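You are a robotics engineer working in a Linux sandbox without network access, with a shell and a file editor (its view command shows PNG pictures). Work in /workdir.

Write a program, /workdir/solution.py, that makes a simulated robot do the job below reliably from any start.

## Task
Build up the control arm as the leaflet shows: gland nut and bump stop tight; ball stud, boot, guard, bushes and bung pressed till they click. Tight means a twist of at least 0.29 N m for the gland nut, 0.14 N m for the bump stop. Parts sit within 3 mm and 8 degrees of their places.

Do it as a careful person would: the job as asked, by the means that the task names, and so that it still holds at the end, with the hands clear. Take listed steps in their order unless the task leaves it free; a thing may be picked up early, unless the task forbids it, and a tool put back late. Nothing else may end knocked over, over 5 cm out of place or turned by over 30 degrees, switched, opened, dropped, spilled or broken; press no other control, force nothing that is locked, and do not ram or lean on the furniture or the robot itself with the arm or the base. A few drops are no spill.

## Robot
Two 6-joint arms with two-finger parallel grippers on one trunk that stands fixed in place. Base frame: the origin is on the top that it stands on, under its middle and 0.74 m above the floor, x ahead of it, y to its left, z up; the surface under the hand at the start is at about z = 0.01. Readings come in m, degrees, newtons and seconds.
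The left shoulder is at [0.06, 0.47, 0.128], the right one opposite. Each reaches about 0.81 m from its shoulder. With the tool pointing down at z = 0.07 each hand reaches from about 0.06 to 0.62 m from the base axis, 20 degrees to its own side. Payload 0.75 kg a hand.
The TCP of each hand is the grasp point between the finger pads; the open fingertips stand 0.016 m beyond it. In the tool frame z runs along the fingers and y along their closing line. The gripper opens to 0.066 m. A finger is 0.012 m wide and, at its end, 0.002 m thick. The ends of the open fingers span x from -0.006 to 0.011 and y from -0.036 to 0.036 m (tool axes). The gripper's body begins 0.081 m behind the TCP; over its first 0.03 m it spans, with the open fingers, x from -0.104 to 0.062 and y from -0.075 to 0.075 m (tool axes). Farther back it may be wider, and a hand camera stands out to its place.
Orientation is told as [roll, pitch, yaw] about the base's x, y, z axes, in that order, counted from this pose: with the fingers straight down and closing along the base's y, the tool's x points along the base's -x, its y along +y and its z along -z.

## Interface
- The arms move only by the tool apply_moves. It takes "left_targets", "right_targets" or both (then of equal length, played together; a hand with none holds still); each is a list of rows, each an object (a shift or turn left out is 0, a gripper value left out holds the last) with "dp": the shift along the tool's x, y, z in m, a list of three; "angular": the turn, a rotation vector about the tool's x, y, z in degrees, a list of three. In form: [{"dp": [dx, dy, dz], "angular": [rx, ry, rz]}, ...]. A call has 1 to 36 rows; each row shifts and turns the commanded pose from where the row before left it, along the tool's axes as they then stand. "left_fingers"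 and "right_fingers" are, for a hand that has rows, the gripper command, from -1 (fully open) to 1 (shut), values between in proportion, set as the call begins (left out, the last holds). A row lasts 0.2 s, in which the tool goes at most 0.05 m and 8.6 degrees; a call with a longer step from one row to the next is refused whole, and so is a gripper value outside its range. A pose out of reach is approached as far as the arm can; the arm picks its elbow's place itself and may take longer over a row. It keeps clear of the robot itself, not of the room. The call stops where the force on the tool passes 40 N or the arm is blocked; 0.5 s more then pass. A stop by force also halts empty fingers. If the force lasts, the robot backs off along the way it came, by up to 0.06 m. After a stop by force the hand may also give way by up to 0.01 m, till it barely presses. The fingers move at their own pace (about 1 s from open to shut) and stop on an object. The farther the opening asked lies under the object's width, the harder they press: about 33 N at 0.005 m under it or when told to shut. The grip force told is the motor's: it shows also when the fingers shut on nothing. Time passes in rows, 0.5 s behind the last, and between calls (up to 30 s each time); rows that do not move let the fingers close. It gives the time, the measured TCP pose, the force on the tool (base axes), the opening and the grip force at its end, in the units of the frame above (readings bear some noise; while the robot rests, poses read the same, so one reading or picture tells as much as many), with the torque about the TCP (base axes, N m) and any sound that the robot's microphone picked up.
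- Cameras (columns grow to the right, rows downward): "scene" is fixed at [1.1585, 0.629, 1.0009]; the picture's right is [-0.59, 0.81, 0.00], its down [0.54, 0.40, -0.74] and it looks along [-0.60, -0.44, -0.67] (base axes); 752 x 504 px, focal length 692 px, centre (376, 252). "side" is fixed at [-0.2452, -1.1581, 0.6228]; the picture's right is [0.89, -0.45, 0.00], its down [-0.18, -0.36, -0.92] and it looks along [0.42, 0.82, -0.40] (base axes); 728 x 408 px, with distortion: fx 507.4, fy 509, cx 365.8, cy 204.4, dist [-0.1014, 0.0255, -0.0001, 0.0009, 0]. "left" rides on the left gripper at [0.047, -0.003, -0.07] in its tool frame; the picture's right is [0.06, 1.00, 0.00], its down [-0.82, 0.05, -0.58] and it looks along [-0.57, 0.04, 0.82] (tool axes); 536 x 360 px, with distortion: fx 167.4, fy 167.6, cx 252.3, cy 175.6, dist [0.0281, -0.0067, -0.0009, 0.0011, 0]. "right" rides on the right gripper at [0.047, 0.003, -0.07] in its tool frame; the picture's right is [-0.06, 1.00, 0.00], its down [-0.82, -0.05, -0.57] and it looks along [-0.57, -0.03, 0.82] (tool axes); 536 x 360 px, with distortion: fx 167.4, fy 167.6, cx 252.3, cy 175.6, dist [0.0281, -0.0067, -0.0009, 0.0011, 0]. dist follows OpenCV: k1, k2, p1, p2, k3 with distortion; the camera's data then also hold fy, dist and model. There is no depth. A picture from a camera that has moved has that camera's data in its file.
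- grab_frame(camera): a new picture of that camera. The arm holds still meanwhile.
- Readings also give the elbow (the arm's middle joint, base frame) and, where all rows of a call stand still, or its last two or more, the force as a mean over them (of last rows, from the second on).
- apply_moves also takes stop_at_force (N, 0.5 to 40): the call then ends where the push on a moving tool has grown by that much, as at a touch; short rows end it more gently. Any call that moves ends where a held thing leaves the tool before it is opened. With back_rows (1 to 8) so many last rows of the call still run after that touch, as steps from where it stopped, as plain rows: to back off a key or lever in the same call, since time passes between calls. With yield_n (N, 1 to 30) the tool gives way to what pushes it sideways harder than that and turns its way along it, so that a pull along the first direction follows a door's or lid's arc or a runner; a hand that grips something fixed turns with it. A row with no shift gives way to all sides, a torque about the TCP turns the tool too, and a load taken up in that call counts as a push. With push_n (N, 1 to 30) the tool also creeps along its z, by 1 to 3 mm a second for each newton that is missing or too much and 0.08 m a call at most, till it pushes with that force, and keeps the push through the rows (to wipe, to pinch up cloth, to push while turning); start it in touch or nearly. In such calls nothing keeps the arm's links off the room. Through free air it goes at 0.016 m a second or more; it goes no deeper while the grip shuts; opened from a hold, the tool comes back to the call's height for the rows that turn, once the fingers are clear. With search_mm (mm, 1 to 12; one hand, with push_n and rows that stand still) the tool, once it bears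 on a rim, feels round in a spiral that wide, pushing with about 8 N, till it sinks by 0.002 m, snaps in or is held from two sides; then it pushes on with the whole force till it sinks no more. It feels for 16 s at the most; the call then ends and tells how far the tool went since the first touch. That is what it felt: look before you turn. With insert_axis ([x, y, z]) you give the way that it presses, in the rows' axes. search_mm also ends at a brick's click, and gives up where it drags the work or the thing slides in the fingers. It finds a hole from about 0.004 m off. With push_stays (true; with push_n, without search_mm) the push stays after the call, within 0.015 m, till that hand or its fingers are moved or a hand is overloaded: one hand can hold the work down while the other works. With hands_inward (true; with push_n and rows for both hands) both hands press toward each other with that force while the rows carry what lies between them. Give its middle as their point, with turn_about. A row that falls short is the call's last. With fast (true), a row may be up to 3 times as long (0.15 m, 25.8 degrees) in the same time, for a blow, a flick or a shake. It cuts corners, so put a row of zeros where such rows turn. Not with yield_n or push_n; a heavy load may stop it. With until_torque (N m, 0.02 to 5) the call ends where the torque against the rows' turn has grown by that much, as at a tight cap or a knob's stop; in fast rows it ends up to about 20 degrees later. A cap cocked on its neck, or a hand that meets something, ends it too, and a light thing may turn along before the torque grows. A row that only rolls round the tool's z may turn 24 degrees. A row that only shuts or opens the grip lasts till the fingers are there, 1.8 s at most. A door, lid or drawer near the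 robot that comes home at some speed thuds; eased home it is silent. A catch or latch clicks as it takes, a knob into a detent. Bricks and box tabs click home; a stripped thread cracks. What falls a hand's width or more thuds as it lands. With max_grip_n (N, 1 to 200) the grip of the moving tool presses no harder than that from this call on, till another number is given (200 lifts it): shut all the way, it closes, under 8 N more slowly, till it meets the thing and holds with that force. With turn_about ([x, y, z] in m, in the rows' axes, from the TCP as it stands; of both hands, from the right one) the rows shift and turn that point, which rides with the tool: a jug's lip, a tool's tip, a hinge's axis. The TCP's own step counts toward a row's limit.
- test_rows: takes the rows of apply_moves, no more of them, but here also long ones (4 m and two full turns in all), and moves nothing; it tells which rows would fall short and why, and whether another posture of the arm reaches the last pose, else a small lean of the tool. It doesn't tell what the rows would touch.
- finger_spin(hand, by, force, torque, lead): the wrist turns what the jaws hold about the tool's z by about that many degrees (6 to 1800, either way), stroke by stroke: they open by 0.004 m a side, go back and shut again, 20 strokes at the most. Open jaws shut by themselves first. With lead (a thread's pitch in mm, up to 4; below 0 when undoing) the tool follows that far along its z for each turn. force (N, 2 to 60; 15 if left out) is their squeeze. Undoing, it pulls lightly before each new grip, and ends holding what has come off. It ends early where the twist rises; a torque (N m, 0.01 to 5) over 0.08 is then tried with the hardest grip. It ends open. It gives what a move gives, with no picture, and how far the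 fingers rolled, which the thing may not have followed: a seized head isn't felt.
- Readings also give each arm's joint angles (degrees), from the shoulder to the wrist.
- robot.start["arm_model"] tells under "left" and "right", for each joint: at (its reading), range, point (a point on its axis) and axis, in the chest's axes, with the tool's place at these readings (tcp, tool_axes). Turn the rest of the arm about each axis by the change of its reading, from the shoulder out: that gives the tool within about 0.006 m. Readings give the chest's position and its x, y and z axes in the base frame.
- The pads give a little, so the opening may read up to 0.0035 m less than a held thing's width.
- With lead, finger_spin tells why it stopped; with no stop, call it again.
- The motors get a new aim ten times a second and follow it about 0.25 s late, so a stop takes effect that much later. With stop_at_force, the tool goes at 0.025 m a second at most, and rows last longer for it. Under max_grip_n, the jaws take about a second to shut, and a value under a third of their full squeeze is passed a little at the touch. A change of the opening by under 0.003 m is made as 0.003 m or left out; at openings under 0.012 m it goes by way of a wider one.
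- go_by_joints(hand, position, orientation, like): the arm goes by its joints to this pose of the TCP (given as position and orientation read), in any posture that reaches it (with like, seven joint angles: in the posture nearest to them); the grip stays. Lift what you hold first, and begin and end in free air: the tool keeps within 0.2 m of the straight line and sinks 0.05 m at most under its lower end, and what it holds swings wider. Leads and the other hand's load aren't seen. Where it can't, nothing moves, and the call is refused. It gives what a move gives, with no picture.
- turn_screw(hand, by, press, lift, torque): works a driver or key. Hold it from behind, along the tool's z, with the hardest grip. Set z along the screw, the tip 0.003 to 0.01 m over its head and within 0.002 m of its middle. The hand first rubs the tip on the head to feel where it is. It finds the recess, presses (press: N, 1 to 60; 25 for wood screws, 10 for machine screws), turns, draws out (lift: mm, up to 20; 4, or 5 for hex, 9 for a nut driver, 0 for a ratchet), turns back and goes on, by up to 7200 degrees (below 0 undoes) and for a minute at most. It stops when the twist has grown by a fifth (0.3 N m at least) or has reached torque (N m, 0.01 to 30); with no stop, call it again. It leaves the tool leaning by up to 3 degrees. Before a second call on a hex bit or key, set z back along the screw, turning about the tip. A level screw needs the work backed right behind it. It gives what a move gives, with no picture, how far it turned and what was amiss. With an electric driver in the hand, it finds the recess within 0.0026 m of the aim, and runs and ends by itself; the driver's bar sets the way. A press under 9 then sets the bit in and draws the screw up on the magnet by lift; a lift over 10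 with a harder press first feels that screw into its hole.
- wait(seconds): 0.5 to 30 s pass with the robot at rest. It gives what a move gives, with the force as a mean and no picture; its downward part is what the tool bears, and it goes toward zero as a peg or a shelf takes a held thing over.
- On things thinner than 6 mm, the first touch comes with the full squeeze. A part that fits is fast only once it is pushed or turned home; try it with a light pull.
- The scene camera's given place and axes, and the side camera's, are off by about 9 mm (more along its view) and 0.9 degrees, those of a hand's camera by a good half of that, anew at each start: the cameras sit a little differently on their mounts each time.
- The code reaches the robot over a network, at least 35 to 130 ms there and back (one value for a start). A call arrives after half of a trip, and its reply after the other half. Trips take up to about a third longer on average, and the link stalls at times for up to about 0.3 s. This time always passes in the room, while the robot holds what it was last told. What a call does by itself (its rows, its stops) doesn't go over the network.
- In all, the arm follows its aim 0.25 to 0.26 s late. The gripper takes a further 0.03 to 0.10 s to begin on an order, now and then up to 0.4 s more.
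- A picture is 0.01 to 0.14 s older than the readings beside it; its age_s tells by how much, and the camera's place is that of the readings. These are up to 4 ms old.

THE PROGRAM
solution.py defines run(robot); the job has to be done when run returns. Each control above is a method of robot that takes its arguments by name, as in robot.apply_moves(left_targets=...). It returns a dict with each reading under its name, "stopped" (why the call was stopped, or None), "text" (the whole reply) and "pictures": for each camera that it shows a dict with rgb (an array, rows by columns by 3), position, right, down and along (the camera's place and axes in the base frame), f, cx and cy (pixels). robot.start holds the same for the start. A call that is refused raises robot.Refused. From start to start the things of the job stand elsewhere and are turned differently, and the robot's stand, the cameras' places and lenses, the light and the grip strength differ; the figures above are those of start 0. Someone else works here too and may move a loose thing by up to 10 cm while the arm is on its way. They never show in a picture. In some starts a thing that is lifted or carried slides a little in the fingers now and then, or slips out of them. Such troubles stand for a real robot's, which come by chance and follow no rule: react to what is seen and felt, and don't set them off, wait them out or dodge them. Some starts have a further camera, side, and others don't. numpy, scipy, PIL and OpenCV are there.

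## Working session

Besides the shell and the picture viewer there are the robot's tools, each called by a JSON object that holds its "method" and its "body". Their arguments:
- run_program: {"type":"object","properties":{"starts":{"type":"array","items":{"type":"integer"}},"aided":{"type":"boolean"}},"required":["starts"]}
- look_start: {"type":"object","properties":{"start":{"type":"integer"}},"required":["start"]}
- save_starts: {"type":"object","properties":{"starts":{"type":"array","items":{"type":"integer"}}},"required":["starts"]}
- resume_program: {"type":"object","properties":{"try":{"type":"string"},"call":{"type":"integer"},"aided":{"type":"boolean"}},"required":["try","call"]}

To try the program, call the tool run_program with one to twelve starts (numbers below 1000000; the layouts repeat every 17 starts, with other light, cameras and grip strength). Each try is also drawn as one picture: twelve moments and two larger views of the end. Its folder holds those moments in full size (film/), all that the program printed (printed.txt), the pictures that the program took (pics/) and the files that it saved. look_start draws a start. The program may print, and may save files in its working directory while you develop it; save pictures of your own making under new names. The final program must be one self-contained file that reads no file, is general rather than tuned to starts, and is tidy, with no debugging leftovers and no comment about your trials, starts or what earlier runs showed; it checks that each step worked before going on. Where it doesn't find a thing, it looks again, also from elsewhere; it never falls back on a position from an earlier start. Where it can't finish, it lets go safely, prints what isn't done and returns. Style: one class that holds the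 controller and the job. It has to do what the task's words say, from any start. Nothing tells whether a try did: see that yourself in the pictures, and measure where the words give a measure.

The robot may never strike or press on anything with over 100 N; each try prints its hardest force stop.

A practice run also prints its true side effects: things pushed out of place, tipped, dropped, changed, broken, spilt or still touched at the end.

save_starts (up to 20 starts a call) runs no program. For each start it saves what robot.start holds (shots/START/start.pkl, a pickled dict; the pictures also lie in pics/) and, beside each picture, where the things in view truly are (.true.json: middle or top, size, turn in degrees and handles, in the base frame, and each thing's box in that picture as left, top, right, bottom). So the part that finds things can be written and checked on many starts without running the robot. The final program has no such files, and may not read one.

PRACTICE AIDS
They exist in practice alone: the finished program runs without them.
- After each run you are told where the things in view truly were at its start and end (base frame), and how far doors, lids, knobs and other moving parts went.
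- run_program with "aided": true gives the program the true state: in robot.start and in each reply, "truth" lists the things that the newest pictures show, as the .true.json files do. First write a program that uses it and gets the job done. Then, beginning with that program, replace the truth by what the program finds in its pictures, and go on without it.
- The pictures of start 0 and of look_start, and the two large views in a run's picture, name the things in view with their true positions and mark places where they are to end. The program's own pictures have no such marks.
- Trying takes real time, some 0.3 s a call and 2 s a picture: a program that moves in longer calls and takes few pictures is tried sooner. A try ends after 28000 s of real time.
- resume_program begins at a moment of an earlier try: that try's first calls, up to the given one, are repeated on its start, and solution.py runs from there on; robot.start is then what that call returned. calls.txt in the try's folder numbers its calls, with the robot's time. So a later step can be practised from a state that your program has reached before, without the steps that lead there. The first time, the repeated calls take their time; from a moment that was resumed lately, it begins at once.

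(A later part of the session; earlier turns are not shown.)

View /workdir/tmp/bung60_review.png

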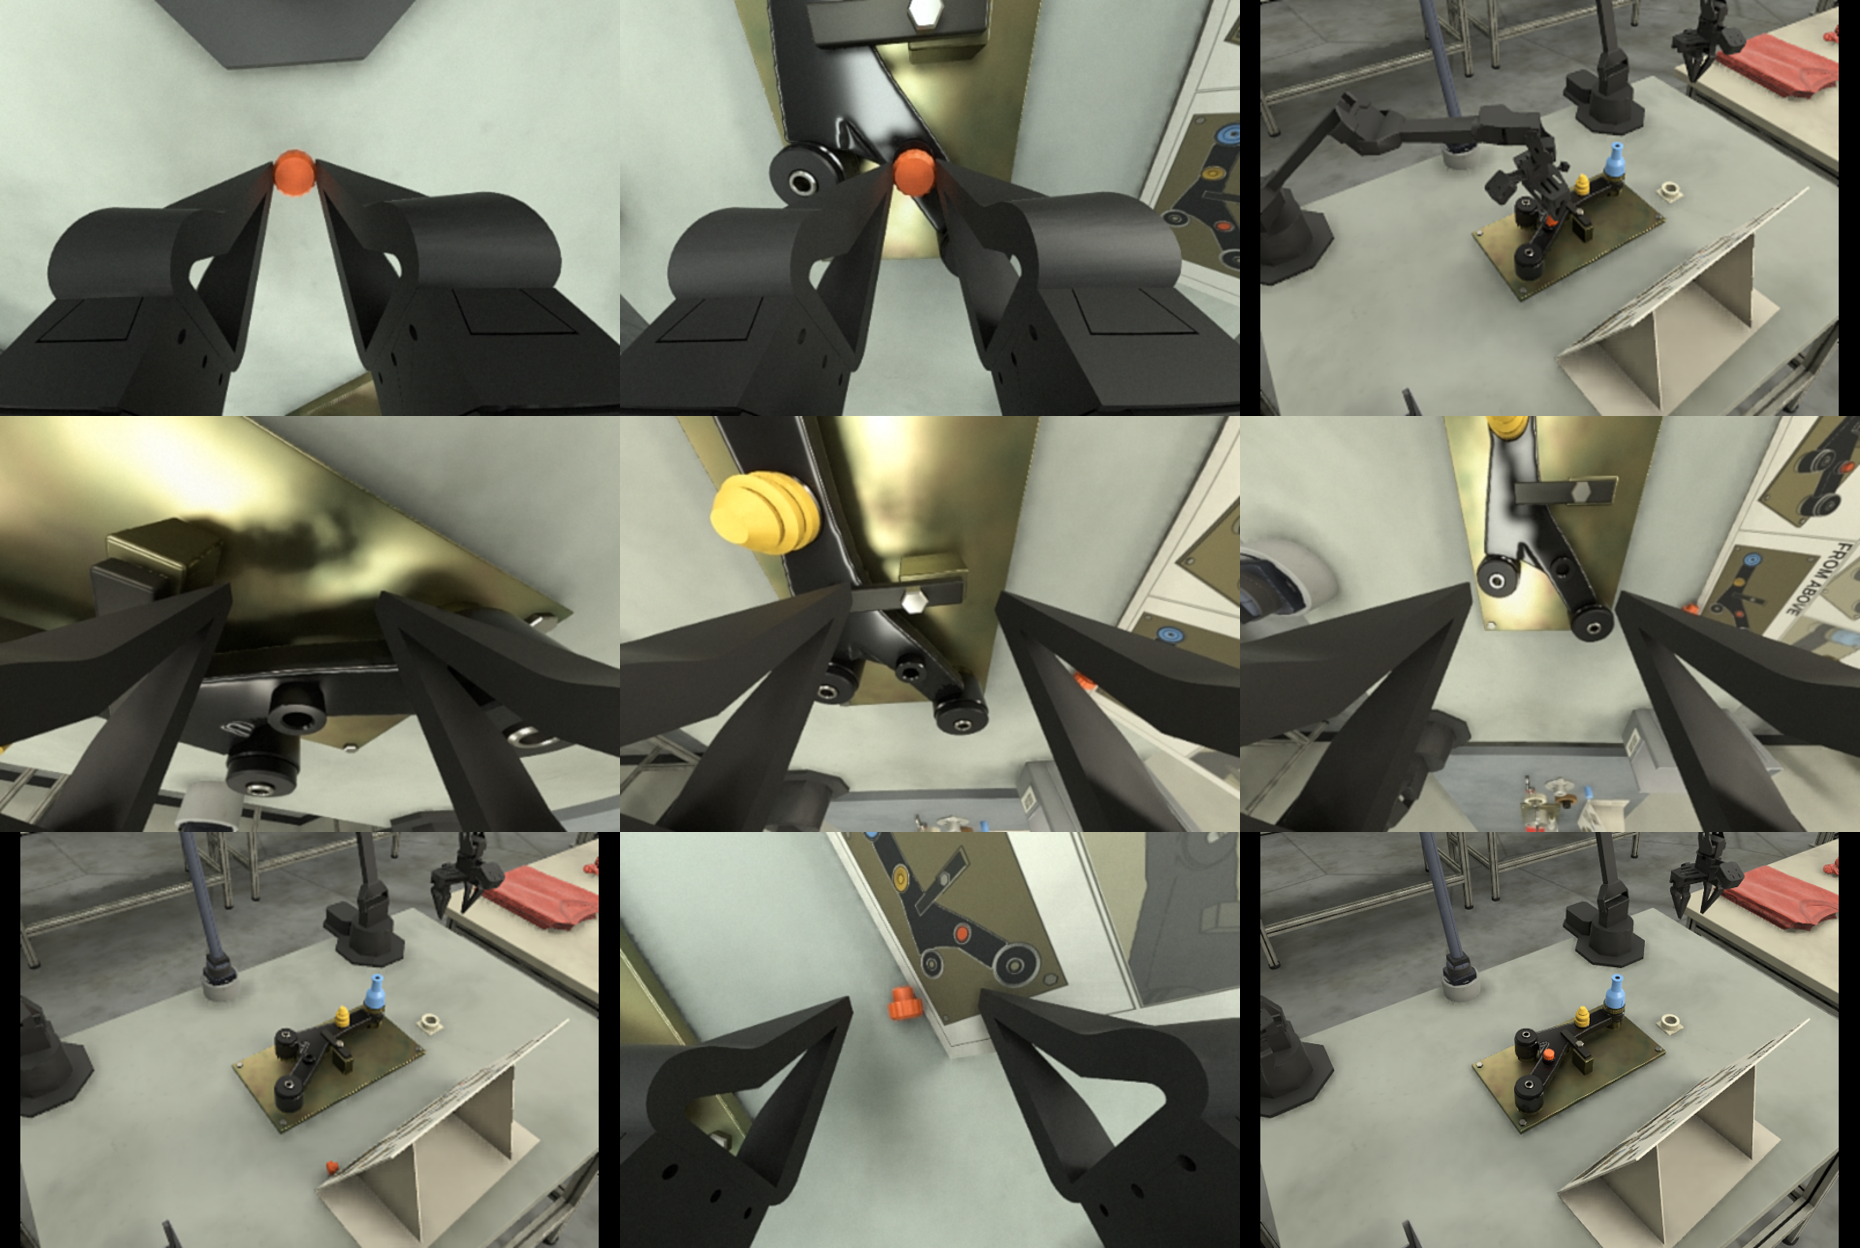

